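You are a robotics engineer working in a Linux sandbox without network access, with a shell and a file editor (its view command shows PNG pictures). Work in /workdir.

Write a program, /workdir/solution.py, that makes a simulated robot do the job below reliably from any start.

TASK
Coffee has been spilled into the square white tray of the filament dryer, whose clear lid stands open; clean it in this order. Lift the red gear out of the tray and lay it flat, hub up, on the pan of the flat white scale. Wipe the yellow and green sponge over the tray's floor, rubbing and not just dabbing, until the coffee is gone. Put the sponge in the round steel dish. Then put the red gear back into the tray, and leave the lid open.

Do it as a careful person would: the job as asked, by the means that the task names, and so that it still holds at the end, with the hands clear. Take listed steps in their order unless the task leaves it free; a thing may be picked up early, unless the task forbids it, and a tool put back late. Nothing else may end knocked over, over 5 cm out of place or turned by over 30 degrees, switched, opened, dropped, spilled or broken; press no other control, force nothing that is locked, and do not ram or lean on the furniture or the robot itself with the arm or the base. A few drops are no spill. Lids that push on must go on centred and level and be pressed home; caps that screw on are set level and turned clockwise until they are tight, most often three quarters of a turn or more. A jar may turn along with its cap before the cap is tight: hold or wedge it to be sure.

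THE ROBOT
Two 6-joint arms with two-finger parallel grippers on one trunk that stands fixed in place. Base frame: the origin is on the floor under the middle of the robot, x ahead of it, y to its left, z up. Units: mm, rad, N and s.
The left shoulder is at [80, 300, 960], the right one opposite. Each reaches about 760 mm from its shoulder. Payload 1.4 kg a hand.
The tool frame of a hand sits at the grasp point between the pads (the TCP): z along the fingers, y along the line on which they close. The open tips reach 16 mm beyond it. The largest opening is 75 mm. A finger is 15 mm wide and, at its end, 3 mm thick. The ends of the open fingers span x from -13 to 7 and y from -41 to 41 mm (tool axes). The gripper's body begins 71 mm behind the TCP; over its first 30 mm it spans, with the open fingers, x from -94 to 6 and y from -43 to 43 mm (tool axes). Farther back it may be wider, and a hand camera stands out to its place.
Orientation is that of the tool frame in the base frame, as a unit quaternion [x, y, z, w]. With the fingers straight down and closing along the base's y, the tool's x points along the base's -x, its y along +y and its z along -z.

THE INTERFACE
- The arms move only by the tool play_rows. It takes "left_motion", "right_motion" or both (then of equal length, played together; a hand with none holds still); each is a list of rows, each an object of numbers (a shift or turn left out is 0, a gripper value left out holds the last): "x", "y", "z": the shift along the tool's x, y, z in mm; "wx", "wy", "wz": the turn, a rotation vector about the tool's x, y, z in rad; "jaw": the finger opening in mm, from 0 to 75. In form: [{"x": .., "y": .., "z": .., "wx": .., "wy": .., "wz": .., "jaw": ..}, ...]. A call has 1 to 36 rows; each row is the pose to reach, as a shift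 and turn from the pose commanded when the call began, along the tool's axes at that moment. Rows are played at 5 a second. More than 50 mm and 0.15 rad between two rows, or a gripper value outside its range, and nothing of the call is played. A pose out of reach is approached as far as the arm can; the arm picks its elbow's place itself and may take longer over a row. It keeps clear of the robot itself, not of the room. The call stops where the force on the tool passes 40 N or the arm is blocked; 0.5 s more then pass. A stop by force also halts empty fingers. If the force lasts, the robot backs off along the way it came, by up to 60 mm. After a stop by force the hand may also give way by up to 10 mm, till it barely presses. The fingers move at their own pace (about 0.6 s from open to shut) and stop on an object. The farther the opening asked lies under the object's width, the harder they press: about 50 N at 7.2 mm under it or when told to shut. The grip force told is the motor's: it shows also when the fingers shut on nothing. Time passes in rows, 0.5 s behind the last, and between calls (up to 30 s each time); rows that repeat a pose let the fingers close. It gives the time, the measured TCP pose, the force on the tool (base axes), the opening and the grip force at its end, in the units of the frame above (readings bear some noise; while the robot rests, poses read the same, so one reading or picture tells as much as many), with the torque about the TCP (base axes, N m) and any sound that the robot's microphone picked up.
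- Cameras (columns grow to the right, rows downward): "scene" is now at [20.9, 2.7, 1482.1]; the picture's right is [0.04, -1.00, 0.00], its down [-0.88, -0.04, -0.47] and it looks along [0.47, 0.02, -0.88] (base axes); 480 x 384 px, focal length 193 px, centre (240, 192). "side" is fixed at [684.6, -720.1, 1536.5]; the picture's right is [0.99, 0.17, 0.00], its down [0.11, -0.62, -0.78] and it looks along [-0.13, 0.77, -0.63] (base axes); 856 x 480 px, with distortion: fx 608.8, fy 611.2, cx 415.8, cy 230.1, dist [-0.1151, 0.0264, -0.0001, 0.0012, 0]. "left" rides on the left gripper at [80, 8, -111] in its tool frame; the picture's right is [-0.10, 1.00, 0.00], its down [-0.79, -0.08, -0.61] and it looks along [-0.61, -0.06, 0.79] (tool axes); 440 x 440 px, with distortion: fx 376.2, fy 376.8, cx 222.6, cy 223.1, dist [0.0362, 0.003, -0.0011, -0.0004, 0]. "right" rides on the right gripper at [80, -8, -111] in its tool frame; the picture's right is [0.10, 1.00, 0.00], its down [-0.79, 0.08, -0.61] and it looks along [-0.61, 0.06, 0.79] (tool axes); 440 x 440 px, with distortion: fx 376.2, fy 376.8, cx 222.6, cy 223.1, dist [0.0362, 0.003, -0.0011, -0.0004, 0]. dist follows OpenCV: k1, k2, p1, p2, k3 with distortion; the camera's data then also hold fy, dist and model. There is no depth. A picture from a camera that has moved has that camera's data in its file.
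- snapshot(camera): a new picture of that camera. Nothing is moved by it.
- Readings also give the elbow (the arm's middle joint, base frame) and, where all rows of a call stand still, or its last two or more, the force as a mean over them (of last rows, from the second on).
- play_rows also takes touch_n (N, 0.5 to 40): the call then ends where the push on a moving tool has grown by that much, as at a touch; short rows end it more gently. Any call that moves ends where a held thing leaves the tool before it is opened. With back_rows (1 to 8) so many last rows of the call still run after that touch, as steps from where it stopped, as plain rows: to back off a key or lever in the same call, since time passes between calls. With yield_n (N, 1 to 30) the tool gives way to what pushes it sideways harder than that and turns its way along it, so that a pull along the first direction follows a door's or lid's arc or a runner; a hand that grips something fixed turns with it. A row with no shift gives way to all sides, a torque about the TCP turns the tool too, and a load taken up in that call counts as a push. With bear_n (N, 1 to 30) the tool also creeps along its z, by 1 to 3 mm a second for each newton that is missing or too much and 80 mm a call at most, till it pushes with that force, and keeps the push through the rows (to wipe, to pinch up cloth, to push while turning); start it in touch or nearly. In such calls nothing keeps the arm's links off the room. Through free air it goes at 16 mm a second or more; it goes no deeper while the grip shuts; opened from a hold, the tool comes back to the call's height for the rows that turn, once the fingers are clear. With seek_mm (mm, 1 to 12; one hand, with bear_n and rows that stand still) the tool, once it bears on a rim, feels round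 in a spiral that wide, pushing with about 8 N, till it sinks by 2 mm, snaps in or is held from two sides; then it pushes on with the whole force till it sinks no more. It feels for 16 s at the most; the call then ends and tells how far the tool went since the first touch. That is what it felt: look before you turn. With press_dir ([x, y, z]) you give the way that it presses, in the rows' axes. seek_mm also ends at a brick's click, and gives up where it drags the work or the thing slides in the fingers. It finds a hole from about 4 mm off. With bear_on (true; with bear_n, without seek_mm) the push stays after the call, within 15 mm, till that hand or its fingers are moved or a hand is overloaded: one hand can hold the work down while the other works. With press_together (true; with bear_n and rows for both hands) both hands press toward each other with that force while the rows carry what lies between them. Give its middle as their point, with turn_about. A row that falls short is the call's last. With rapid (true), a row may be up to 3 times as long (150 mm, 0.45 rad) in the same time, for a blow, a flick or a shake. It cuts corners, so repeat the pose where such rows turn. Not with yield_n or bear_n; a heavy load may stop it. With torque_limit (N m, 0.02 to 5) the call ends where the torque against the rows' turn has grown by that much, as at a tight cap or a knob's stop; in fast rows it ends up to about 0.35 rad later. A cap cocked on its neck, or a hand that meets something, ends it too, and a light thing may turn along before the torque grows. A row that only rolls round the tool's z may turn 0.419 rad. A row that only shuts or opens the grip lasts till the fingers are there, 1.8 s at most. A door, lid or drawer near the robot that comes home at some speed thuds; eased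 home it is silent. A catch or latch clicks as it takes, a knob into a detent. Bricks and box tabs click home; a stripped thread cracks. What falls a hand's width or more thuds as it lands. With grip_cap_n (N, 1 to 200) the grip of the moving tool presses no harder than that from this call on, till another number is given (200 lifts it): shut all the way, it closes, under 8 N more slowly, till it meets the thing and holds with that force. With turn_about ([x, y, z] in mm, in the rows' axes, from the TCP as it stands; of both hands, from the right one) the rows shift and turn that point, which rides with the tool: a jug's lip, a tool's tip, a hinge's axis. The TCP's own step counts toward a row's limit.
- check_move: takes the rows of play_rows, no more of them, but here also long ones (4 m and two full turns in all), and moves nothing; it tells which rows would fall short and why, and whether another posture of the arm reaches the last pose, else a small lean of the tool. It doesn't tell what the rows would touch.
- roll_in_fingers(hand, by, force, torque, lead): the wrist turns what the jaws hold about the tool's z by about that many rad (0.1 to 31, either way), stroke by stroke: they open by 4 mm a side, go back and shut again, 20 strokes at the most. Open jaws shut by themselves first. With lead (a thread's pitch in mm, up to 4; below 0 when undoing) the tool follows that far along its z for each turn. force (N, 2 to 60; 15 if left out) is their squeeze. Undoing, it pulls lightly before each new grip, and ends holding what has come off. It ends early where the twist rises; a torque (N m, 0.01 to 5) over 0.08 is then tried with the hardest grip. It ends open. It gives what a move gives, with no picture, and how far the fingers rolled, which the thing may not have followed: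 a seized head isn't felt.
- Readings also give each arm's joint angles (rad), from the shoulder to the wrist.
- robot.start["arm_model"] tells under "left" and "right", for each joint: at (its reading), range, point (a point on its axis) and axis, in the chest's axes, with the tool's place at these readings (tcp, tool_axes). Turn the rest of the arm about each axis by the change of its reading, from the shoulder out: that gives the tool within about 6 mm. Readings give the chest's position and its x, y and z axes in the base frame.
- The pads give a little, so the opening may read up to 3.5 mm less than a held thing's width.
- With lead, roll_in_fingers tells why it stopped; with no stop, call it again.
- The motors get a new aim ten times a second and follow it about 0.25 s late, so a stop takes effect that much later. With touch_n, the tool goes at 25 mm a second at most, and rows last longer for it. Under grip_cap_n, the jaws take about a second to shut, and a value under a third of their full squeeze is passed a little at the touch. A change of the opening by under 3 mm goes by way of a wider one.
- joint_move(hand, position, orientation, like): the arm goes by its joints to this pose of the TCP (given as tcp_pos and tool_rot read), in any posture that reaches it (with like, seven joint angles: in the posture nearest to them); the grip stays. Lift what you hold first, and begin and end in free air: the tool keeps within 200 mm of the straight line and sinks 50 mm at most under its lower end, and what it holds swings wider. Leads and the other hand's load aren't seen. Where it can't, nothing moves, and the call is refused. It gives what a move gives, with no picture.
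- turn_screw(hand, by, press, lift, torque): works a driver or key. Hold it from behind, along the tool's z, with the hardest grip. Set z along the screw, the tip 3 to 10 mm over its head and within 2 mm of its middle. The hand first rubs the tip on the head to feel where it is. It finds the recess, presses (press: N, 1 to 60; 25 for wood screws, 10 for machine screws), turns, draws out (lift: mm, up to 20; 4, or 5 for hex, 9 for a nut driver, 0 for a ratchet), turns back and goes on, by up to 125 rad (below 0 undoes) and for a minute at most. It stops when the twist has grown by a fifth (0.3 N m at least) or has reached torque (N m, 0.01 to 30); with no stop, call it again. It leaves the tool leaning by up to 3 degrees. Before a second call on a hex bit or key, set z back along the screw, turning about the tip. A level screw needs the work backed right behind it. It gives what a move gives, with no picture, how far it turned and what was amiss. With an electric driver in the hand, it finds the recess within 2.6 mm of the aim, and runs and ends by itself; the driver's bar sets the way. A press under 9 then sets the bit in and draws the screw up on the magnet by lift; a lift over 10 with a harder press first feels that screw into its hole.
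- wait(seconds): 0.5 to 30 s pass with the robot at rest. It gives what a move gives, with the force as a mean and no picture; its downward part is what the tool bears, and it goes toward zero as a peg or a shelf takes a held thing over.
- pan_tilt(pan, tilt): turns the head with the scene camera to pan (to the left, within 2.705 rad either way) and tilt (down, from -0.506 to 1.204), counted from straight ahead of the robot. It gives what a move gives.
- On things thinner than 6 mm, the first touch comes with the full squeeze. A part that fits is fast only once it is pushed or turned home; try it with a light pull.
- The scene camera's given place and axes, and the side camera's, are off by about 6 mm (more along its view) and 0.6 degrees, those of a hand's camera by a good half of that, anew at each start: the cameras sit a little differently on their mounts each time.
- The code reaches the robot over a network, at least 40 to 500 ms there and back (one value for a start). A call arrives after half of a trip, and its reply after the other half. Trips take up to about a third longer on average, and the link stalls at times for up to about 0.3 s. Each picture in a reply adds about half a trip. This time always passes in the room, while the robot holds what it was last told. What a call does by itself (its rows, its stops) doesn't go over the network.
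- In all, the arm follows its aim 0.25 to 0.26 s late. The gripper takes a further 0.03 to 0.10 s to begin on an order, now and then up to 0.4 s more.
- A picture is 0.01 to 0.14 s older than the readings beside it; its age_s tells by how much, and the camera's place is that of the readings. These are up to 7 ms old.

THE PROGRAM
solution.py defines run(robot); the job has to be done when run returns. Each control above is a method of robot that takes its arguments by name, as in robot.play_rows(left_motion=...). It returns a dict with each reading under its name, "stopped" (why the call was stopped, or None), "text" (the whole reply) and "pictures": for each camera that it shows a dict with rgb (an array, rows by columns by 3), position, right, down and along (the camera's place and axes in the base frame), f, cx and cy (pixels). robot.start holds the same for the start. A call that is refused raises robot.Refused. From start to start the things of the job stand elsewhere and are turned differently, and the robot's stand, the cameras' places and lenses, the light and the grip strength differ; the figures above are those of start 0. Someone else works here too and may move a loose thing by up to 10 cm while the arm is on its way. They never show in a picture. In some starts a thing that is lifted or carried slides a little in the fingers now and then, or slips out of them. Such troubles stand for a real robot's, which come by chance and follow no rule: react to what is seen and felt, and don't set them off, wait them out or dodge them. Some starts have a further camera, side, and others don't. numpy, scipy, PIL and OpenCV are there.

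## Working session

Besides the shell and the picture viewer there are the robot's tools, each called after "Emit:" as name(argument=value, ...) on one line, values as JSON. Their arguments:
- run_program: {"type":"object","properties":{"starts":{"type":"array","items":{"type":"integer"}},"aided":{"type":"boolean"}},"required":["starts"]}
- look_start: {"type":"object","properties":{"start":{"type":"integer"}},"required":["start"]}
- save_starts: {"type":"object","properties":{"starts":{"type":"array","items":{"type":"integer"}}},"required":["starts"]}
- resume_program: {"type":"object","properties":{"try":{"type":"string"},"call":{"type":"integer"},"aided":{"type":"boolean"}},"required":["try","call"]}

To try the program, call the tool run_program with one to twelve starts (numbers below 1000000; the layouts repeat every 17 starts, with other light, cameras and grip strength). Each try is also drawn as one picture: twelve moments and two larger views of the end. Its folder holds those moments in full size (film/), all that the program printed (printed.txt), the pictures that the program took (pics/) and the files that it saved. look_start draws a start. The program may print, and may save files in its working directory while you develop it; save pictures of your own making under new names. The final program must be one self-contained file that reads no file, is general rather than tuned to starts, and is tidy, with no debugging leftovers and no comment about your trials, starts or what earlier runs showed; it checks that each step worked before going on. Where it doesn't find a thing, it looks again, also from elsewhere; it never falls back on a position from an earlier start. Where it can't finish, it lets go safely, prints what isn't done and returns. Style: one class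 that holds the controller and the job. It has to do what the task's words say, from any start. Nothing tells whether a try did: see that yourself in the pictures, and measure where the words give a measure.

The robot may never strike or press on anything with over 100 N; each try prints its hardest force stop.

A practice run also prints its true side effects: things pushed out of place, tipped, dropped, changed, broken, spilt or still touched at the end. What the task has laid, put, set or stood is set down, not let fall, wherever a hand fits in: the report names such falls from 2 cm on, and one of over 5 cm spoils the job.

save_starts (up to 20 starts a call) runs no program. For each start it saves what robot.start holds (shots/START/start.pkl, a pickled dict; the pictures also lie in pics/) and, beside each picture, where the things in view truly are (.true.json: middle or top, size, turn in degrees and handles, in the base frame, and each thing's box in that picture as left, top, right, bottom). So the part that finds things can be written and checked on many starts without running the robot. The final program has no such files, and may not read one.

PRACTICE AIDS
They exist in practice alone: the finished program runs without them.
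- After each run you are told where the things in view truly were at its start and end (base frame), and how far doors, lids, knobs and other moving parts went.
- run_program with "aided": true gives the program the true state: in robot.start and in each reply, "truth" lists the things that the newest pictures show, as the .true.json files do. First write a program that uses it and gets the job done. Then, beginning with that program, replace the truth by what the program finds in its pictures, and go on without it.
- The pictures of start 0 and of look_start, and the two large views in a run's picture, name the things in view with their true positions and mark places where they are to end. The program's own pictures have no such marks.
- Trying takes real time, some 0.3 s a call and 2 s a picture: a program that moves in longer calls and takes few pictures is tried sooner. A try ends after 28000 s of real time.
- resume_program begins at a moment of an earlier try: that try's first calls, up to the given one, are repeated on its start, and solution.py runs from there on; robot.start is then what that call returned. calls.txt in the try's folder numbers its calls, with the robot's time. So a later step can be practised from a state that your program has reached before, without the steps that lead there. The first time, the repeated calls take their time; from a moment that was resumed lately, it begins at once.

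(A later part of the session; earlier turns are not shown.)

View /workdir/v/scene_a.png

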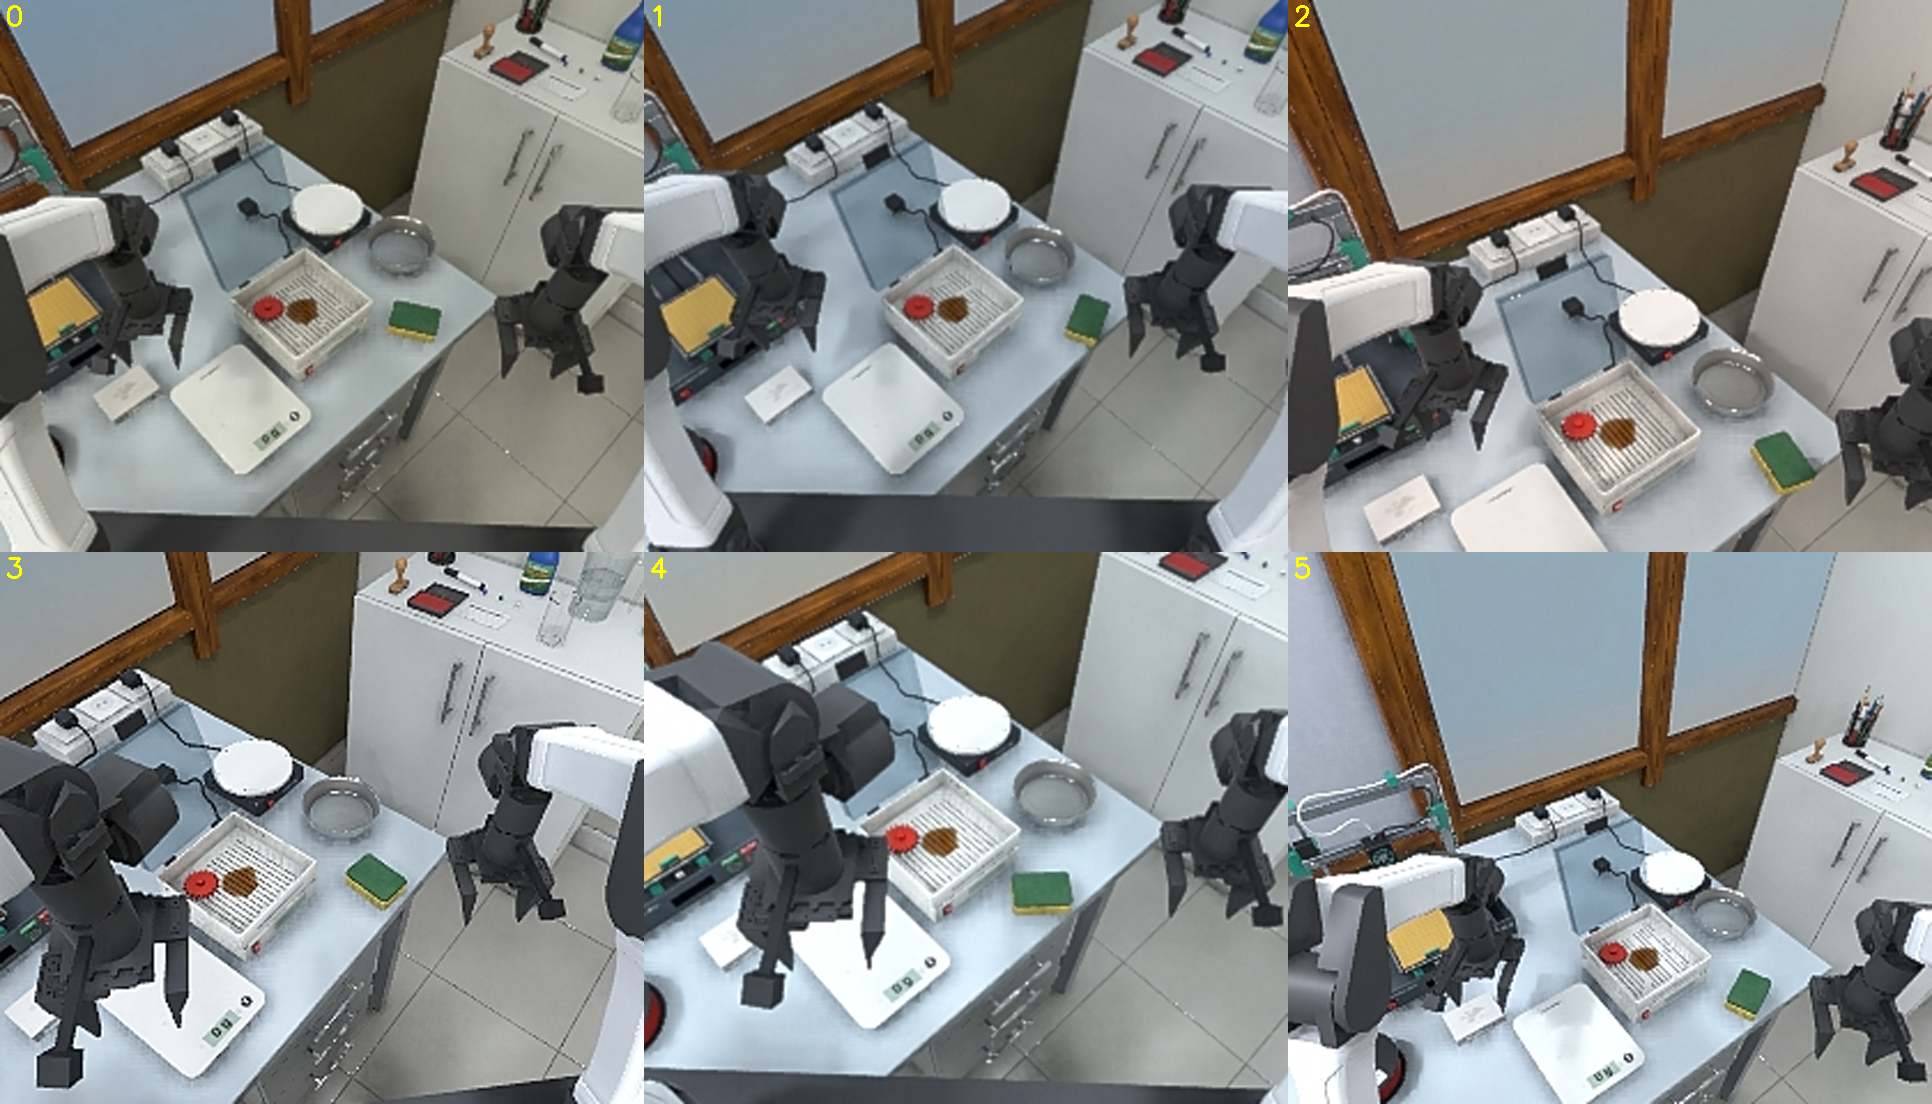

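View /workdir/v/scene_b.png

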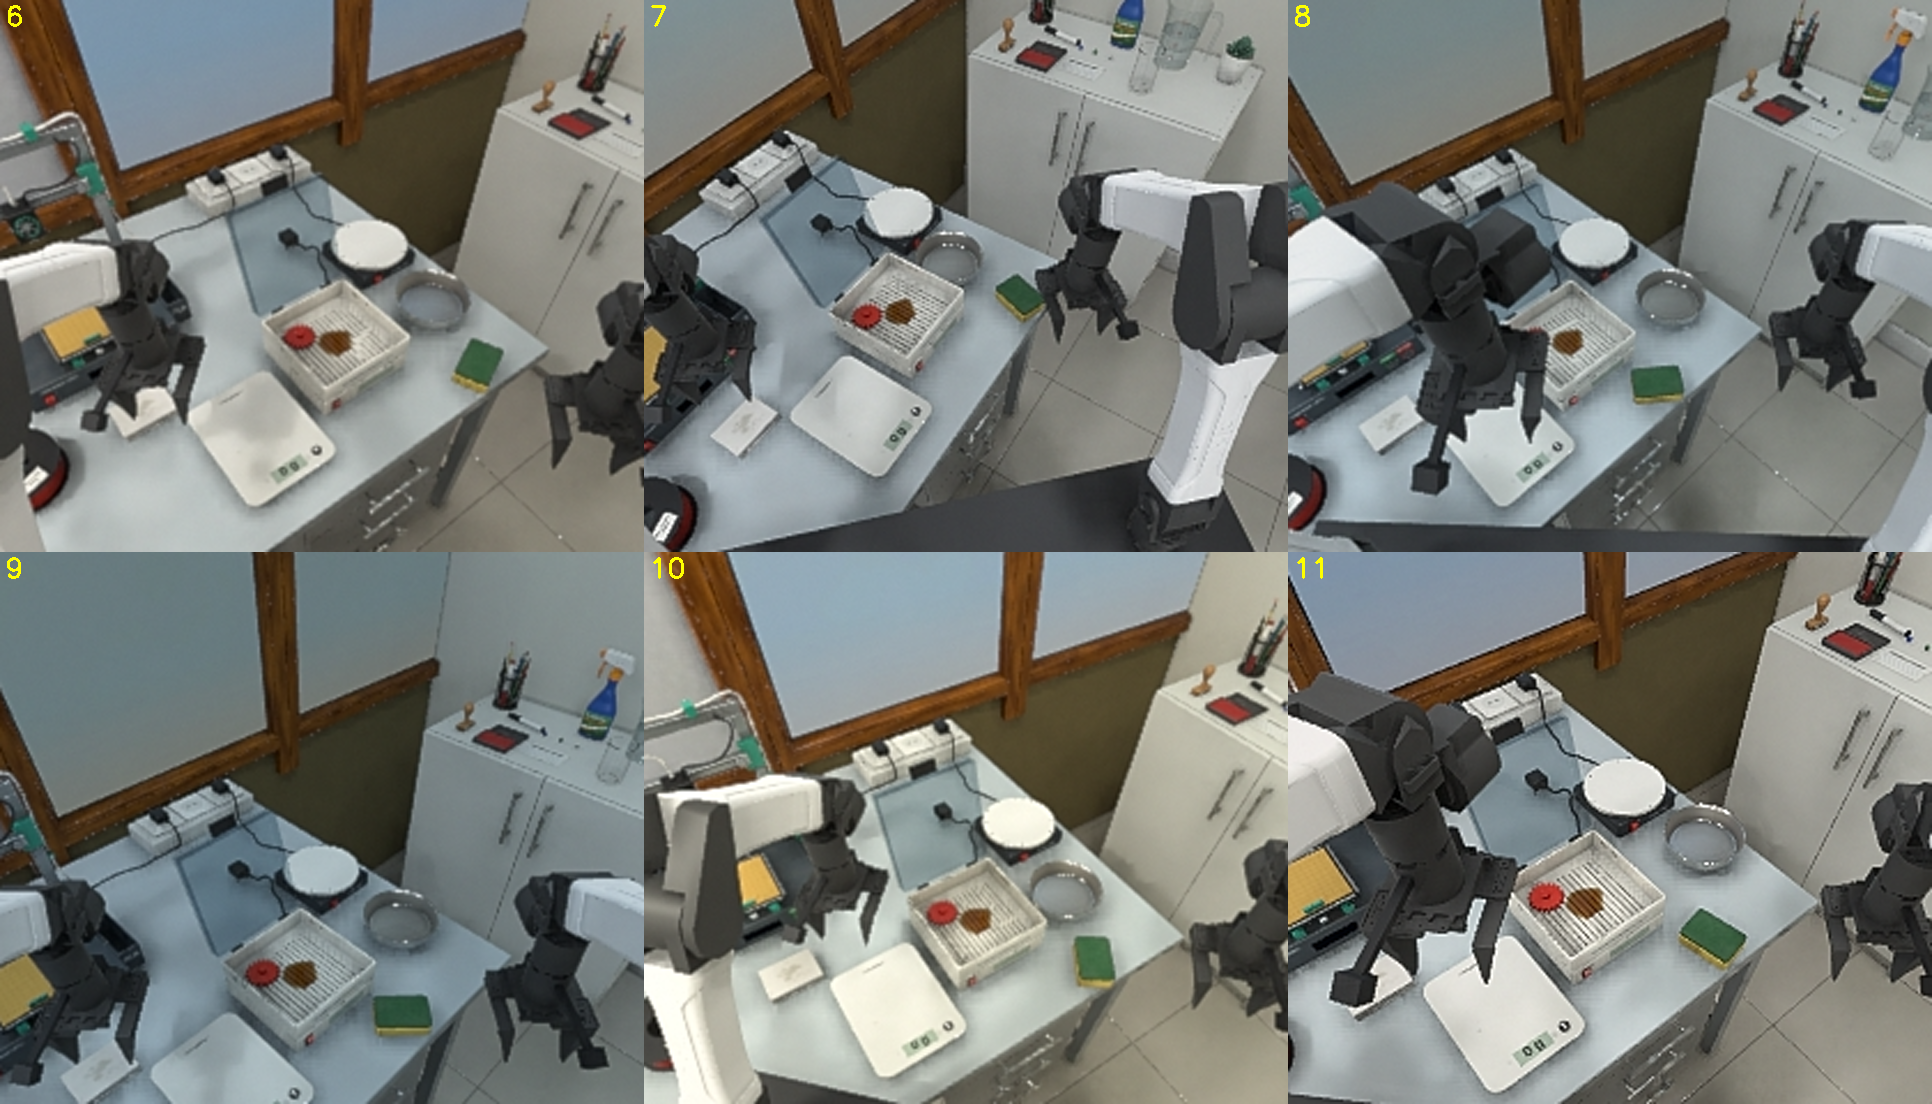

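```bash
cd /workdir; python3 -c "
import pickle,cv2,numpy as np
s=pickle.load(open(f'shots/0/start.pkl','rb'))
im=s['pictures']['side']['rgb'][90:450,250:680,::-1]
cv2.imwrite('v/side0.png',cv2.resize(im,None,fx=3,fy=3,interpolation=cv2.INTER_CUBIC))
"
```

```text
(no output)
```

View /workdir/v/side0.png

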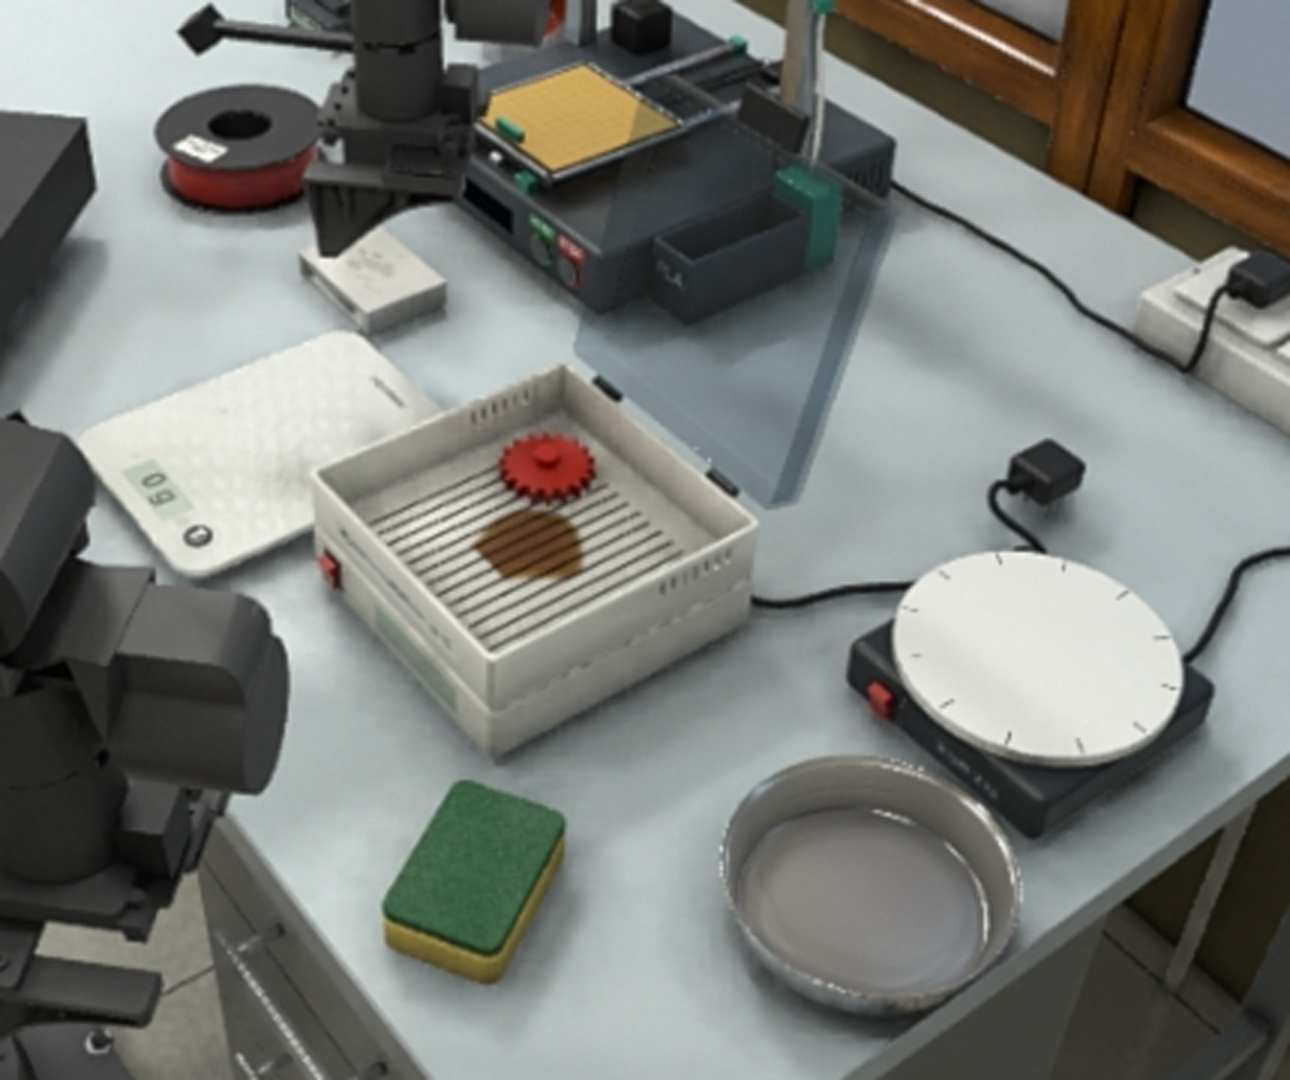

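```bash
cd /workdir; mkdir -p dev; cat > dev/kin.py <<'EOF'
import numpy as np, pickle
from scipy.spatial.transform import Rotation as Rot
def fk(model,q,chest=(0,0,960.)):
    R=np.eye(3);t=np.zeros(3);pts=[]
    for a,p,ax,qq in zip(model['at'],model['point'],model['axis'],q):
        ax=np.array(ax,float);p=np.array(p,float)
        pts.append(R@p+t+chest)
        if np.linalg.norm(ax)<.5: continue
        r=Rot.from_rotvec(ax/np.linalg.norm(ax)*(qq-a)).as_matrix()
        t=t+R@(p-r@p);R=R@r
    return R@np.array(model['tcp'])+t+chest, R@np.array(model['tool_axes']).T, pts
def tool(psi,th,roll=0):
    """heading psi, outward tilt th, bank about the heading (deg)"""
    D=np.diag([-1.,1,-1])
    return (Rot.from_euler('z',psi,degrees=True)*Rot.from_euler('x',roll,degrees=True)*Rot.from_euler('y',-th,degrees=True)).as_matrix()@D
L1,L2,L3,L4,OFF=264.0,252.2,74.0,166.4,43.7
def ik(hand,p,R):
    base=np.array([60.,300 if hand=='left' else -300,960])
    C=p-L4*R[:,2]-OFF*R[:,0]-base
    az=np.arctan2(C[1],C[0]);u=np.array([np.cos(az),np.sin(az),0]);n=np.array([-u[1],u[0],0])
    z=R[:,2];yaw=np.arcsin(z@n);d=z-(z@n)*n;d/=np.linalg.norm(d)
    W=C-L3*d;r=W@u-20;h=W[2];D=np.hypot(r,h)
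    a5=np.cross(d,n)
    roll=np.arctan2(np.cross(a5,-R[:,0])@z,a5@-R[:,0])
    if D>=L1+L2: return dict(slack=L1+L2-D,yaw=np.degrees(yaw),roll=np.degrees(roll),pitch=None)
    e1=np.arctan2(h,r)+np.arccos((L1**2+D*D-L2**2)/(2*L1*D))
    e2=np.arctan2(h,r)-np.arccos((L2**2+D*D-L1**2)/(2*L2*D))
    e3=np.arctan2(d[2],d@u)
    return dict(slack=L1+L2-D,yaw=np.degrees(yaw),roll=np.degrees(roll),pitch=np.degrees(e2-e3),e1=np.degrees(e1),e2=np.degrees(e2))
if __name__=='__main__':
    for i in (0,3,11):
        s=pickle.load(open(f'shots/{i}/start.pkl','rb'))
        for h in('left','right'):
            m=s['arm_model'][h];p,R,pts=fk(m,s[h+'_joint angles'])
            print(h,np.round(p,1),s[h+'_tcp_pos'],s[h+'_joint angles'],np.degrees(s[h+'_joint angles']).round(1)); print(ik(h,p,R))
            P=np.array(m['point']);print(np.linalg.norm(P[3]-P[1]),np.linalg.norm(P[4]-P[3]))
    print(np.degrees(m['range']))
EOF
python3 dev/kin.py
```

```text
left [397.6 300.8 884.6] [397.5, 300.1, 885.1] [0.003, 0.468, 0.0, 1.627, 1.045, 1.58, -0.005] [ 0.2 26.8  0.  93.2 59.9 90.5 -0.3]
{'slack': np.float64(119.35800237633379), 'yaw': np.float64(0.5249052311923086), 'roll': np.float64(0.28352790773886716), 'pitch': np.float64(73.62831154724616), 'e1': np.float64(63.25312919191835), 'e2': np.float64(-16.2836458883999)}
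263.9923294340197 252.1986122087114
right [ 396.7 -303.3  883.9] [396.7, -303.3, 884.2] [-0.005, 0.468, 0.0, 1.63, 1.045, 1.58, -0.003] [-0.3 26.8  0.  93.4 59.9 90.5 -0.2]
{'slack': np.float64(119.84984723410327), 'yaw': np.float64(-0.5320242251741525), 'roll': np.float64(-0.1641288595319443), 'pitch': np.float64(73.6173171997291), 'e1': np.float64(63.2434459397722), 'e2': np.float64(-16.463982048964898)}
263.99253777332416 252.32778285396952
left [ 226.9  149.  1034.6] [227.3, 148.8, 1034.9] [0.616, -0.031, 0.0, 1.639, 1.531, 1.562, 0.613] [35.3 -1.8  0.  93.9 87.7 89.5 35.1]
{'slack': np.float64(121.13617347074154), 'yaw': np.float64(-0.5035045563385022), 'roll': np.float64(-35.17300023456713), 'pitch': np.float64(101.51863065169631), 'e1': np.float64(91.81209342230031), 'e2': np.float64(11.65978615824304)}
264.03122921351553 252.30416167792396
right [ 398.6 -303.1  884.8] [398.6, -303.2, 884.8] [-0.005, 0.466, 0.0, 1.628, 1.04, 1.578, -0.007] [-0.3 26.7  0.  93.3 59.6 90.4 -0.4]
{'slack': np.float64(119.49465444621535), 'yaw': np.float64(-0.40768268726662443), 'roll': np.float64(-0.3977187023655904), 'pitch': np.float64(73.34830205522198), 'e1': np.float64(63.36059943238339), 'e2': np.float64(-16.223619706675617)}
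263.99183699501015 252.2269612868537
left [ 265.6  201.1 1034.3] [265.8, 201.1, 1034.3] [0.374, 0.002, 0.0, 1.607, 1.529, 1.566, 0.374] [21.4  0.1  0.  92.1 87.6 89.7 21.4]
{'slack': np.float64(115.90374074162469), 'yaw': np.float64(-0.28186509797367504), 'roll': np.float64(-21.456071080002438), 'pitch': np.float64(101.40165259254093), 'e1': np.float64(89.93110416584679), 'e2': np.float64(11.601566702344963)}
264.00054924185287 252.2749492121642
right [ 397.6 -299.7  884.3] [397.7, -299.7, 884.7] [0.005, 0.468, 0.0, 1.628, 1.044, 1.578, -0.003] [ 0.3 26.8  0.  93.3 59.8 90.4 -0.2]
{'slack': np.float64(119.51403307674065), 'yaw': np.float64(-0.4107398652209846), 'roll': np.float64(-0.1737321078281538), 'pitch': np.float64(73.55573444400865), 'e1': np.float64(63.24832619820141), 'e2': np.float64(-16.342619074833028)}
263.99278399229024 252.1884612745
[[-148.0001551   173.00002258]
 [ -88.0000148   118.00008495]
 [   0.            0.        ]
 [   2.00019566  175.00021824]
 [ -88.0000148    88.0000148 ]
 [   2.00019566  178.00022526]
 [-118.00008495  118.00008495]]
```

```bash
cd /workdir; cat > dev/base.py <<'EOF'
import numpy as np, pickle, time
from scipy.spatial.transform import Rotation as Rot
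def tool(psi,th,roll=0):
    D=np.diag([-1.,1,-1])
    return (Rot.from_euler('z',psi,degrees=True)*Rot.from_euler('x',roll,degrees=True)*Rot.from_euler('y',-th,degrees=True)).as_matrix()@D
class B:
    def __init__(s,robot):
        s.r=robot;s.last=robot.start;s.log=[('start',robot.start)]
        s.cmd={h:s.pose(h) for h in('left','right')}
    def pose(s,h):
        return np.array(s.last[h+'_tcp_pos'],float),Rot.from_quat(s.last[h+'_tool_rot']).as_matrix()
    def call(s,name,tag='',**k):
        t=time.time()
        rep=getattr(s.r,name)(**k)
        if 'left_tcp_pos' in rep: s.last=rep
        s.log.append((tag or name,rep));s.dt=time.time()-t
        return rep
    def go(s,h,p,R,jaw=None,step=25,rstep=.1,tag='',hold=1,**k):
        p0,R0=s.cmd[h];p=np.array(p,float)
        d=R0.T@(p-p0);w=Rot.from_matrix(R0.T@R).as_rotvec()
        n=int(max(1,np.ceil(np.linalg.norm(d)/step),np.ceil(np.linalg.norm(w)/rstep)))
        rows=[]
        for i in list(range(1,n+1))+[n]*hold:
            f=i/n;row=dict(zip(('x','y','z','wx','wy','wz'),map(float,np.r_[d*f,w*f])))
            if jaw is not None: row['jaw']=jaw
            rows.append(row)
        rep=s.call('play_rows',tag,**{h+'_motion':rows},**k)
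        s.cmd[h]=(p,R);pm,Rm=s.pose(h)
        print(tag,h,'t',rep['time_s'],'n',n,'err',np.round(pm-p,1),np.degrees(Rot.from_matrix(Rm@R.T).as_rotvec()).round(1),'F',rep[h+'_ft_force'],'open',rep[h+'_opening'],rep[h+'_grip_force'],'stop',rep['stopped'],list(rep.get('pictures',{})),'%.1fs'%s.dt)
        return rep
    def snap(s,c,tag=''):
        rep=s.call('snapshot',tag or c,camera=c);return rep
    def save(s):
        pickle.dump(s.log,open('log.pkl','wb'))
EOF
cat dev/base.py > solution.py; cat >> solution.py <<'EOF'
def run(robot):
    b=B(robot)
    try:
        r=b.go('left',[400,300,960],tool(0,0),tag='up');print(r['text']);print(r.keys())
        r=b.snap('left');print(r['text']);print(r.keys())
        r=b.call('pan_tilt',pan=0.0,tilt=0.95);print(r['text'],r['pictures'].keys())
        b.go('left',[430,190,960],tool(-30,0),tag='lookL1');b.snap('left')
        b.go('left',[480,180,930],tool(-30,10),tag='lookL2');b.snap('left')
        b.go('left',[530,150,890],tool(-30,20),tag='lookL3');b.snap('left');b.snap('side');b.snap('scene')
        b.go('left',[560,137,855],tool(-30,22),tag='lookL4',jaw=40);b.snap('left');b.snap('side')
        b.go('left',[480,180,930],tool(-30,10),tag='lookL5',jaw=75);b.snap('left')
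        b.go('left',[350,210,900],tool(-30,0),tag='lookL6');b.snap('left')
        b.go('right',[400,-300,950],tool(0,0),tag='upR')
        b.go('right',[470,-190,930],tool(20,0),tag='lookR1');b.snap('right')
        b.go('right',[540,-200,880],tool(60,20),tag='lookR2');b.snap('right');b.snap('side')
        b.go('right',[640,-150,900],tool(15,35),tag='lookR3');b.snap('right');b.snap('side')
        b.go('right',[480,-30,930],tool(40,15),tag='lookR4');b.snap('right')
        b.go('right',[400,-120,930],tool(0,0),tag='lookR5');b.snap('right')
        b.go('left',[360,200,1030],tool(-80,25),tag='seeR');b.snap('left')
        b.go('left',[360,220,1000],tool(-80,45),tag='seeR2');b.snap('left');b.snap('side')
        print(robot.check_move(right_motion=[dict(x=-500)])['text'])
    finally: b.save()
EOF
```

```text
(no output)
```

Emit:
run_program(starts=[0], aided=true)

```text
start 0: the program ran to its end; ended at 45 s after 37 calls; force stops 0; side effects: none; picture: runs/002_start0/film.png
truly, at the start (base frame, mm): printed gear middle [566.0, 134.0, 818.0], turned -45.0 degrees; parts scale pan top [391.0, 186.0, 778.0], turned -45.0 degrees; sponge middle [573.0, -151.0, 776.0]; marble dish middle [770.0, -131.0, 781.0], turned 38.0 degrees; dryer chamber top [566.0, 71.0, 809.0], turned -45.0 degrees; printed bearing block middle [396.0, 382.0, 771.0], turned -45.0 degrees; parts scale middle [378.0, 173.0, 769.0], turned -45.0 degrees; print key middle [519.0, 413.0, 790.0], slid to -0.0 (shut 0.0, open 2.0); printer stop key middle [544.0, 388.0, 790.0], slid to -0.0 (shut 0.0, open 2.0); parts scale tare button middle [356.0, 74.0, 779.0], slid to -0.0 (shut 0.0, open 2.0); build plate middle [523.0, 523.0, 847.0], turned -45.0 degrees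; bed carriage middle [523.0, 523.0, 836.0], slid to 0.0 (shut 0.0, open 130.0); filament dryer switch middle [447.0, 51.0, 785.0], turned to -12.0 degrees (shut -12.0, open 12.0); filament spool middle [251.0, 534.0, 782.0], turned -25.0 degrees; filament dryer middle [566.0, 71.0, 802.0], turned -45.0 degrees; filament dryer lid middle [667.0, 172.0, 940.0], turned to 105.0 degrees (shut 0.0, open 105.0)
truly, at the end (base frame, mm): printed gear middle [566.0, 134.0, 818.0], turned -45.0 degrees; parts scale pan top [391.0, 186.0, 778.0], turned -45.0 degrees; sponge middle [573.0, -151.0, 776.0]; marble dish middle [770.0, -131.0, 781.0], turned 38.0 degrees; dryer chamber top [566.0, 71.0, 809.0], turned -45.0 degrees; filament dryer switch middle [447.0, 51.0, 785.0], turned to -12.0 degrees (shut -12.0, open 12.0); parts scale middle [378.0, 173.0, 769.0], turned -45.0 degrees; parts scale tare button middle [356.0, 74.0, 779.0], slid to -0.0 (shut 0.0, open 2.0); printed bearing block middle [396.0, 382.0, 771.0], turned -45.0 degrees; filament dryer middle [566.0, 71.0, 802.0], turned -45.0 degrees; filament dryer lid middle [667.0, 172.0, 940.0], turned to 105.0 degrees (shut 0.0, open 105.0); printer stop key middle [544.0, 388.0, 790.0], slid to -0.0 (shut 0.0, open 2.0); print key middle [519.0, 413.0, 790.0], slid to -0.0 (shut 0.0, open 2.0); print head cable middle [597.0, 492.0, 1094.0]; build plate middle [523.0, 523.0, 847.0], turned -45.0 degrees; bed carriage middle [523.0, 523.0, 836.0], slid to 0.0 (shut 0.0, open 130.0)
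truly, parts that move: print key slides from 0 (shut) to 2 (open) mm: -0 at the start, -0 to -0 on the way, -0 at the end; printer stop key slides from 0 (shut) to 2 (open) mm: -0 at the start, -0 to -0 on the way, -0 at the end; parts scale tare button slides from 0 (shut) to 2 (open) mm: -0 at the start, -0 to -0 on the way, -0 at the end; bed carriage slides from 0 (shut) to 130 (open) mm: 0 at the start, 0 to 0 on the way, 0 at the end; filament dryer switch turns from -12 (shut) to 12 (open) degrees: -12 at the start, -12 to -12 on the way, -12 at the end; filament dryer lid turns from 0 (shut) to 105 (open) degrees: 105 at the start, 105 to 105 on the way, 105 at the end; print head slides from -60 (shut) to 60 (open) mm: 0 at the start, 0 to 0 on the way, 0 at the end; turntable switch turns from -12 (shut) to 12 (open) degrees: -12 at the start, -12 to -12 on the way, -12 at the end
pictures'])
time_s: 3.5
left_tcp_pos: [399.0, 300.0, 953.9]
left_tool_rot: [0.002, 1.0, 0.003, -0.006]
left_ft_force: [0.7, -1.0, -2.0]
left_wrist_torque: [0.02, -0.03, -0.01]
left_opening: 74.8
left_grip_force: 0.0
left_joint angles: [0.002, 0.445, 0.0, 1.384, 1.325, 1.576, -0.002]
left_elbow: [194.4, 300.3, 1199.3]
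right_tcp_pos: [396.7, -303.6, 884.2]
right_tool_rot: [0.001, 1.0, -0.004, -0.001]
right_ft_force: [0.5, -0.1, 0.2]
right_wrist_torque: [-0.01, 0.0, -0.02]
right_opening: 75.2
right_grip_force: 0.1
right_joint angles: [-0.005, 0.468, 0.0, 1.63, 1.045, 1.58, -0.003]
right_elbow: [198.7, -300.5, 1197.1]
chest position: [-0.0, -0.1, 960.0]
chest axes: [[1.0, 0.0, 0.0], [0.0, 1.0, 0.0], [0.0, 0.0, 1.0]]
head pan, tilt: [0.0, 0.949] dict_keys([])
lookL1 left t 5.8 n 6 err [-0.7  1.8  3.3] [-0.1 -0.4  0.5] F [-0.7, -0.3, -1.1] open 74.8 0.0 stop None [] 3.6s
lookL2 left t 7.9 n 3 err [ 0.3 -0.2  7.2] [ 0.1 -0.9  0.5] F [0.4, -0.6, 1.4] open 74.8 0.1 stop None [] 2.7s
lookL3 left t 10.0 n 3 err [1.9 3.5 7.9] [ 0.3 -0.8  0.2] F [-3.6, 2.0, 0.6] open 74.8 0.0 stop None [] 2.8s
lookL4 left t 13.1 n 2 err [-0.5  4.1  4.7] [ 0.4 -0.1  0.1] F [-11.9, 4.3, -1.1] open 40.0 0.0 stop None [] 2.7s
lookL5 left t 16.1 n 5 err [ 0.2 -2.6 -6.3] [-0.4  0.4  0.1] F [5.8, -2.7, 0.4] open 75.0 0.1 stop None [] 3.4s
lookL6 left t 18.8 n 6 err [-0.9  0.  -2.3] [-0.2  0.6 -0. ] F [4.0, -0.6, 0.1] open 75.0 0.0 stop None [] 3.5s
upR right t 21.0 n 3 err [-1.4 -1.8 -5.2] [-0.2  1.  -0.1] F [-0.9, 0.0, -2.0] open 75.2 0.0 stop None [] 2.6s
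lookR1 right t 23.2 n 6 err [-0.3  0.5  2.9] [ 0.2 -0.2 -0.5] F [-7.6, -2.6, -1.4] open 75.2 0.1 stop None [] 3.4s
lookR2 right t 26.5 n 8 err [-0.1  0.8  1. ] [-0.4 -0.2 -0. ] F [2.8, 1.6, 1.5] open 75.2 0.0 stop None [] 4.4s
lookR3 right t 30.4 n 9 err [ 0.3 -1.9  4.5] [ 0.1 -0.5  0.3] F [-5.0, -2.1, -1.1] open 75.2 0.1 stop None [] 4.8s
lookR4 right t 34.2 n 9 err [ 0.6 -1.9  1.8] [-0.2 -0.2 -0.3] F [3.8, 2.1, 1.6] open 75.2 0.0 stop None [] 4.8s
lookR5 right t 37.4 n 8 err [ 1.5  2.6 -4.1] [-0.1  0.3  0.5] F [4.8, 2.7, 0.9] open 75.2 0.0 stop None [] 4.2s
seeR left t 41.0 n 10 err [ 0.6 -1.5 -4.8] [ 0.5  0.6 -0.1] F [0.7, -0.5, -1.3] open 75.0 0.2 stop None [] 4.8s
seeR2 left t 43.3 n 4 err [ 1.  -0.5 -2.1] [0.7 0.7 0.2] F [3.3, -0.3, 1.3] open 75.0 0.1 stop None [] 3.1s
right hand would fall short: row 1 (row 1: joint 4 at its end (1 is at the shoulder); short by 441.0 mm and 0.0 rad; no clear posture reaches the last pose from here)
```

```bash
cd /workdir; ls runs/002_start0 runs/002_start0/pics; head -c 1500 runs/002_start0/printed.txt; cat > dev/sheet.py <<'EOF'
import sys,cv2,numpy as np,glob,os
def sheet(files,out,cols=4,h=440):
    ims=[]
    for f in files:
        im=cv2.imread(f) if isinstance(f,str) else f[1]
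        name=os.path.basename(f) if isinstance(f,str) else f[0]
        im=cv2.resize(im,(int(im.shape[1]*h/im.shape[0]),h),interpolation=cv2.INTER_CUBIC if h>im.shape[0] else cv2.INTER_AREA)
        cv2.putText(im,name,(4,16),0,.5,(0,0,0),3);cv2.putText(im,name,(4,16),0,.5,(0,255,255),1);ims.append(im)
    w=max(i.shape[1] for i in ims)
    ims=[np.pad(i,((0,0),(0,w-i.shape[1]),(0,0))) for i in ims]
    while len(ims)%cols: ims.append(ims[0]*0)
    cv2.imwrite(out,np.vstack([np.hstack(ims[i:i+cols]) for i in range(0,len(ims),cols)]))
if __name__=='__main__':
    sheet(sys.argv[4:],sys.argv[1],int(sys.argv[2]),int(sys.argv[3]))
EOF
python3 dev/sheet.py v/a.png 4 440 $(ls runs/002_start0/pics/*_left.png runs/002_start0/pics/*_right.png | grep -v /000_)
```

```text
runs/002_start0:
calls.txt
film
film.png
log.pkl
pics
printed.txt
solution.py

runs/002_start0/pics:
000_left.json
000_left.png
000_right.json
000_right.png
000_scene.json
000_scene.png
000_side.json
000_side.png
002_left.json
002_left.png
006_left.json
006_left.png
008_left.json
008_left.png
010_left.json
010_left.png
011_side.json
011_side.png
012_scene.json
012_scene.png
014_left.json
014_left.png
015_side.json
015_side.png
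017_left.json
017_left.png
020_left.json
020_left.png
024_right.json
024_right.png
026_right.json
026_right.png
027_side.json
027_side.png
030_right.json
030_right.png
031_side.json
031_side.png
033_right.json
033_right.png
036_right.json
036_right.png
038_left.json
038_left.png
041_left.json
041_left.png
042_side.json
042_side.png
up left t 1.6 n 3 err [-1.1  0.  -6.2] [ 0.3  0.7 -0.2] F [0.9, -0.9, -1.9] open 74.8 0.1 stop None [] 2.7s
time_s: 1.6
left_tcp_pos: [398.9, 300.0, 953.8]
left_tool_rot: [0.002, 1.0, 0.003, -0.006]
left_ft_force: [0.9, -0.9, -1.9]
left_wrist_torque: [0.0, -0.04, -0.02]
left_opening: 74.8
left_grip_force: 0.1
left_joint angles: [0.002, 0.445, 0.0, 1.384, 1.325, 1.576, -0.002]
left_elbow: [194.4, 300.3, 1199.3]
right_tcp_pos: [396.7, -303.6, 884.2]
right_tool_rot: [0.001, 1.0, -0.004, -0.001]
right_ft_force: [-0.3, 0.2, 0.5]
right_wrist_torque: [-0.02, -0.01, -0.03]
right_opening: 75.2
right_grip_force: 0.1
right_joint angles: [-0.005, 0.468, 0.0, 1.63, 1.045, 1.58, -0.003]
right_elbow: [198.7, -300.5, 1197.1]
left joints allow a turn about the tool's z of: [2.094, -2.094]
chest position: [-0.0, -0.1, 960.0]
chest axes: [[1.0, 0.0, 0.0], [0.0, 1.0, 0.0], [0.0, 0.0, 1.0]]
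head pan, tilt: [0.04, 1.084]
dict_keys(['stopped', 'text', 'time_s', 'left_tcp_pos', 'left_tool_rot', 'left_ft_force', 'left_wrist_torque', 'left_opening', 'left_grip_force', 'left_joint angles', 'left_elbow', 'right_tcp_pos', 'right_tool_rot', 'right_ft_force', 'right_wrist_torque', 'right_opening', 'right_grip_force', 'right_joint angles', 'right_elbow', "left joints allow a turn about the tool's z of", 'chest position', 'chest axes', 'head pan, tilt', 'truth', 'pictures'])
taken
dict_keys(['stopped', 'text', 'taken', 'truth', 'pictures'])
time_s: 3.5
left_tcp_pos: [399.0, 300.0, 953.9]
left_tool_rot: [0.00
```

View /workdir/v/a.png

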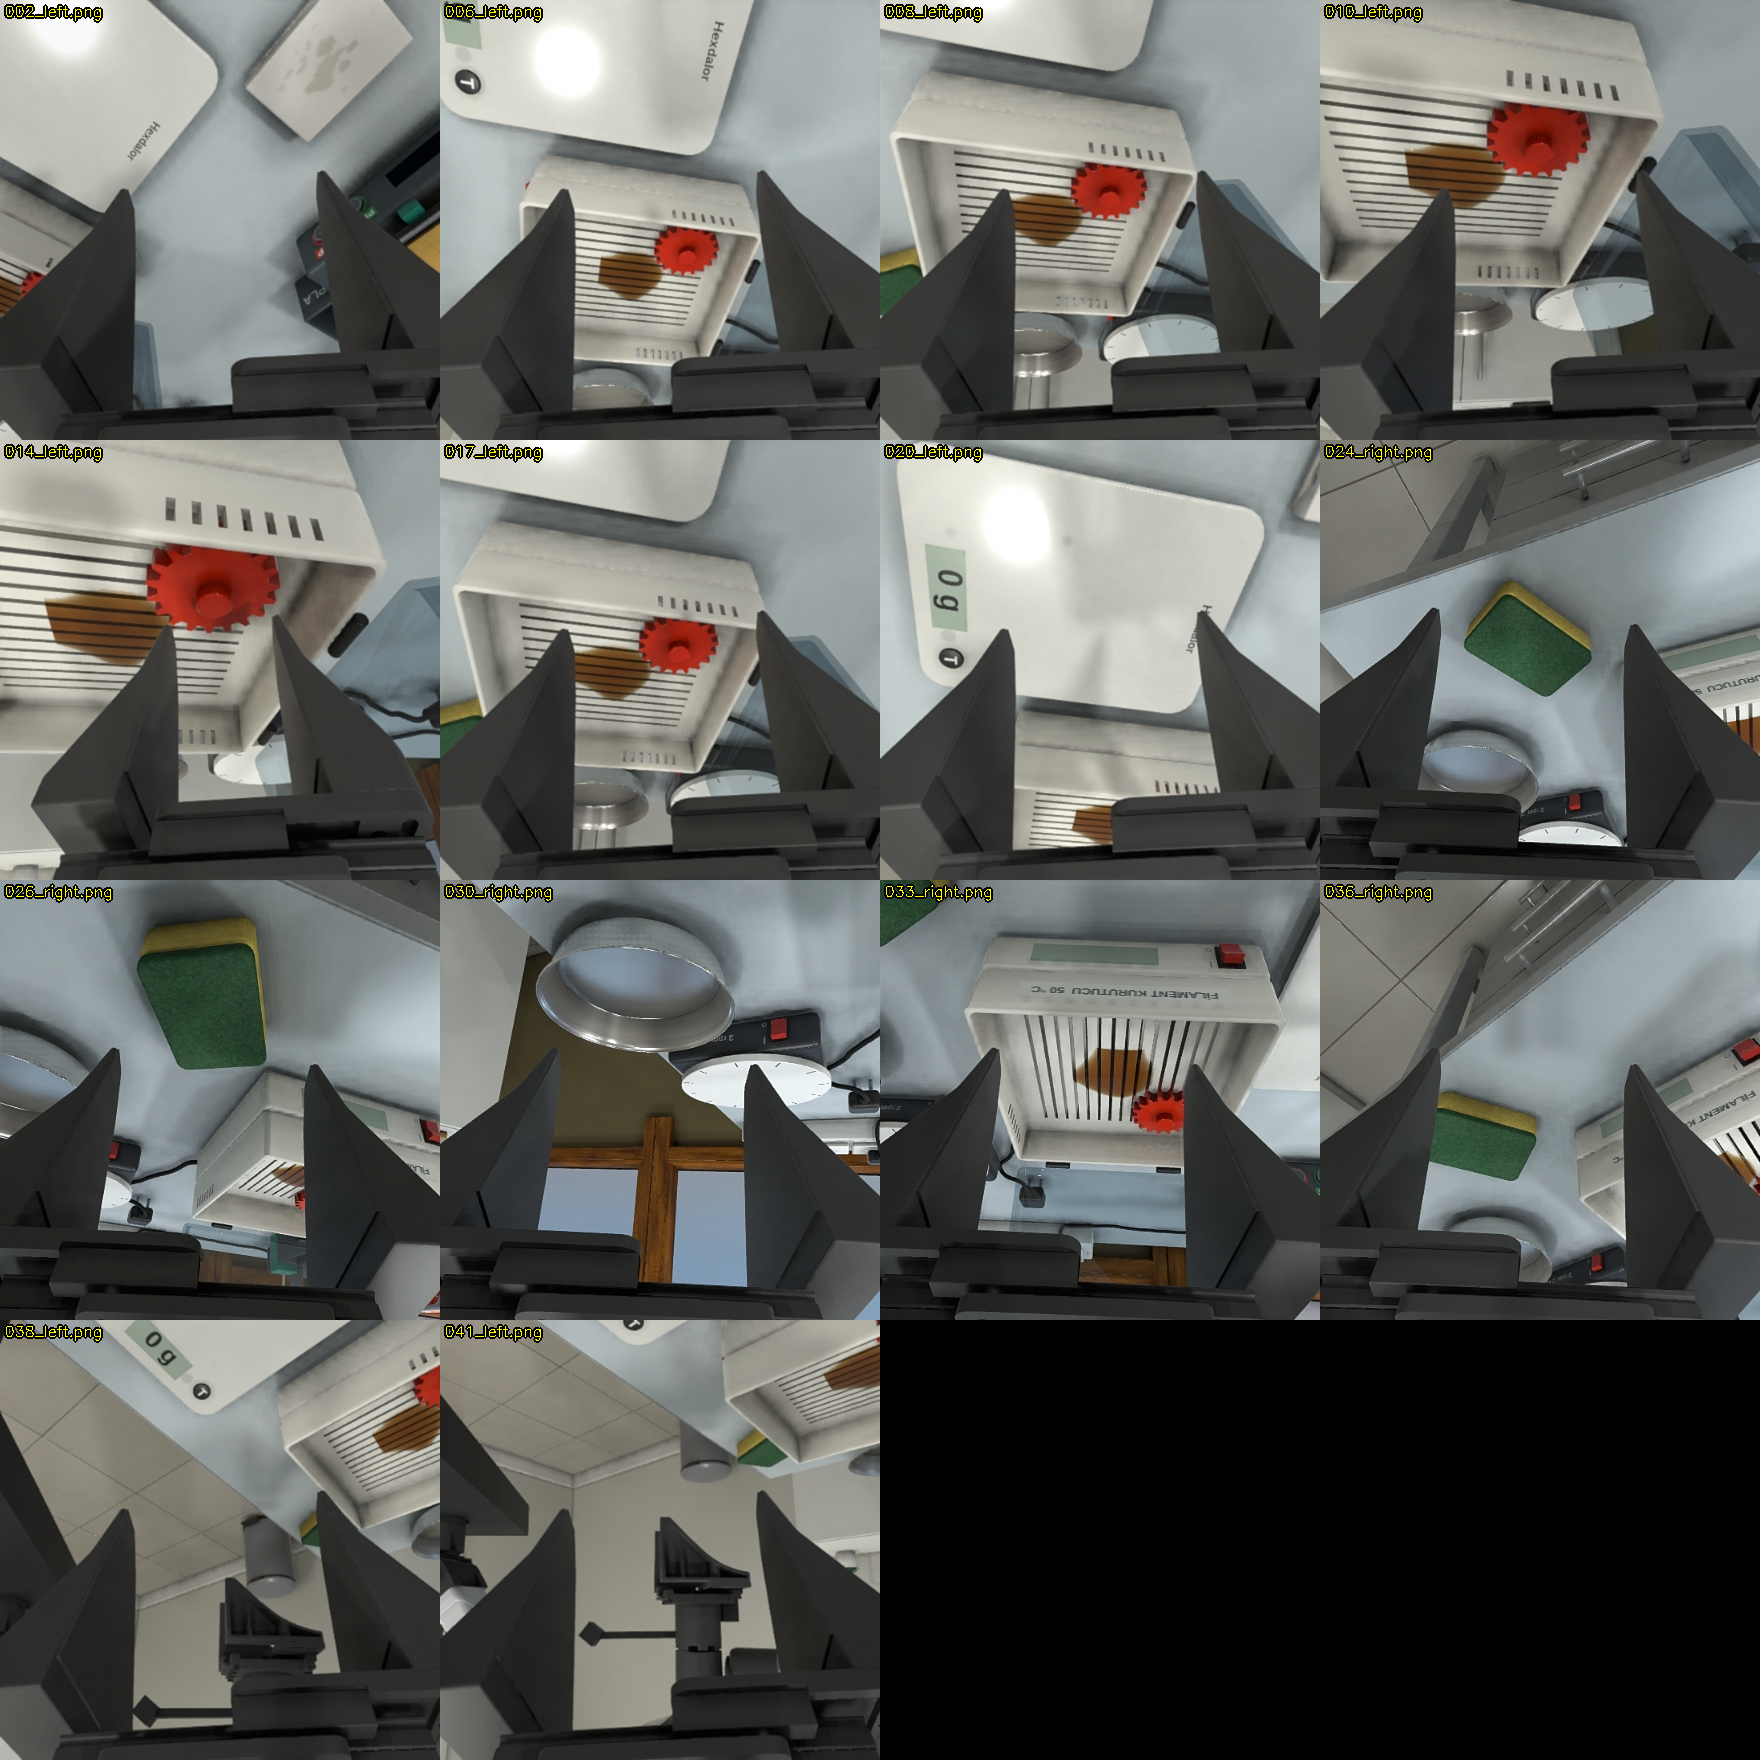

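```bash
cd /workdir; cat > dev/geo.py <<'EOF'
import numpy as np, cv2, pickle, json, glob
from scipy.spatial.transform import Rotation as Rot
def camRt(p): return np.array([p['right'],p['down'],p['along']],float).T, np.array(p['position'],float)
def proj(p,X,R=None,t=None):
    if R is None: R,t=camRt(p)
    c=(np.atleast_2d(X)-t)@R; x=c[:,0]/c[:,2];y=c[:,1]/c[:,2]
    k=p.get('dist',np.zeros(5));r2=x*x+y*y;g=1+k[0]*r2+k[1]*r2*r2
    xd=x*g+2*k[2]*x*y+k[3]*(r2+2*x*x);yd=y*g+k[2]*(r2+2*y*y)+2*k[3]*x*y
    return np.c_[p['f']*xd+p['cx'],p.get('fy',p['f'])*yd+p['cy']]
def rays(p,uv):
    K=np.array([[p['f'],0,p['cx']],[0,p.get('fy',p['f']),p['cy']],[0,0,1]])
    n=cv2.undistortPoints(np.array(uv,float).reshape(-1,1,2),K,np.array(p.get('dist',np.zeros(5)),float)).reshape(-1,2)
    return np.c_[n,np.ones(len(n))]
def back(p,uv,z,R=None,t=None):
    if R is None: R,t=camRt(p)
    d=rays(p,uv)@R.T
    return t+d*((z-t[2])/d[:,2])[:,None]
def rect(c,sx,sy,yaw,z,n=20):
    a=np.radians(yaw);M=np.array([[np.cos(a),-np.sin(a)],[np.sin(a),np.cos(a)]])
    q=np.array([[-1,-1],[1,-1],[1,1],[-1,1],[-1,-1]])*[sx/2,sy/2]
    P=np.vstack([np.linspace(q[i],q[i+1],n) for i in range(4)])@M.T+c[:2]
    return np.c_[P,np.full(len(P),z)]
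def circ(c,r,z,n=60):
    a=np.linspace(0,2*np.pi,n);return np.c_[c[0]+r*np.cos(a),c[1]+r*np.sin(a),np.full(n,z)]
def draw(im,uv,col,s):
    if np.abs(uv).max()<5000: cv2.polylines(im,[np.round(((uv+.5)*s-.5)*16).astype(np.int32)],False,col,1,cv2.LINE_AA,4)
def big(p,s): return cv2.resize(p['rgb'][:,:,::-1],None,fx=s,fy=s,interpolation=cv2.INTER_CUBIC)
def pics(run):
    L=pickle.load(open(f'{run}/log.pkl','rb'));out=[];last=None
    for tag,r in L:
        if 'left_tcp_pos' in r: last=r;lt=tag
        for c,p in r.get('pictures',{}).items(): out.append((lt,c,p,last))
    return out
def truth(i):
    T={}
    for f in glob.glob(f'/workdir/shots/{i%17}/pics/*.true.json'):
        for t in json.load(open(f))['things']: T[t['name']]=t
    return T
EOF
cat > dev/o1.py <<'EOF'
import sys;sys.path.insert(0,'dev')
from geo import *;from sheet import sheet
P=pics('runs/002_start0');T=truth(0);ims=[]
for tag,c,p,r in P:
    if (tag,c) in [('lookL2','left'),('lookL4','left'),('lookR3','right'),('lookR4','right'),('seeR2','left'),('lookL6','left')]:
        s=1.5;im=big(p,s);d=np.array(T['dryer chamber']['top'])
        draw(im,proj(p,rect(d,190,190,-45,845)),(0,255,0),s)
        draw(im,proj(p,circ(T['printed gear']['centre'],28.5,817)),(255,255,0),s)
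        draw(im,proj(p,circ(T['marble dish']['centre'],75,802)),(255,0,255),s)
        draw(im,proj(p,rect(np.array(T['parts scale']['centre']),170,220,-45,778)),(0,255,0),s)
        draw(im,proj(p,rect(np.array(T['parts scale pan']['top']),146,140,-45,778)),(0,155,255),s)
        R=Rot.from_quat(r[c+'_tool_rot']).as_matrix();t=np.array(r[c+'_tcp_pos']);o=r[c+'_opening']/2
        for y in(-o,o): draw(im,proj(p,t+np.array([[-7,y,0],[7,y,0],[7,y,16],[-7,y,16],[-7,y,0]])@R.T),(0,0,255),s)
        if tag=='seeR2':
            R=Rot.from_quat(r['right_tool_rot']).as_matrix();t=np.array(r['right_tcp_pos'])
            draw(im,proj(p,t+np.array([[80,-8,-111],[-44,0,-111],[-44,0,-71],[-94,41,-71],[6,41,-71],[7,41,16],[-13,41,16]])@R.T),(0,0,255),s)
        ims.append((tag,im))
sheet(ims,'v/a.png',3,660)
EOF
python3 dev/o1.py
```

```text
(no output)
```

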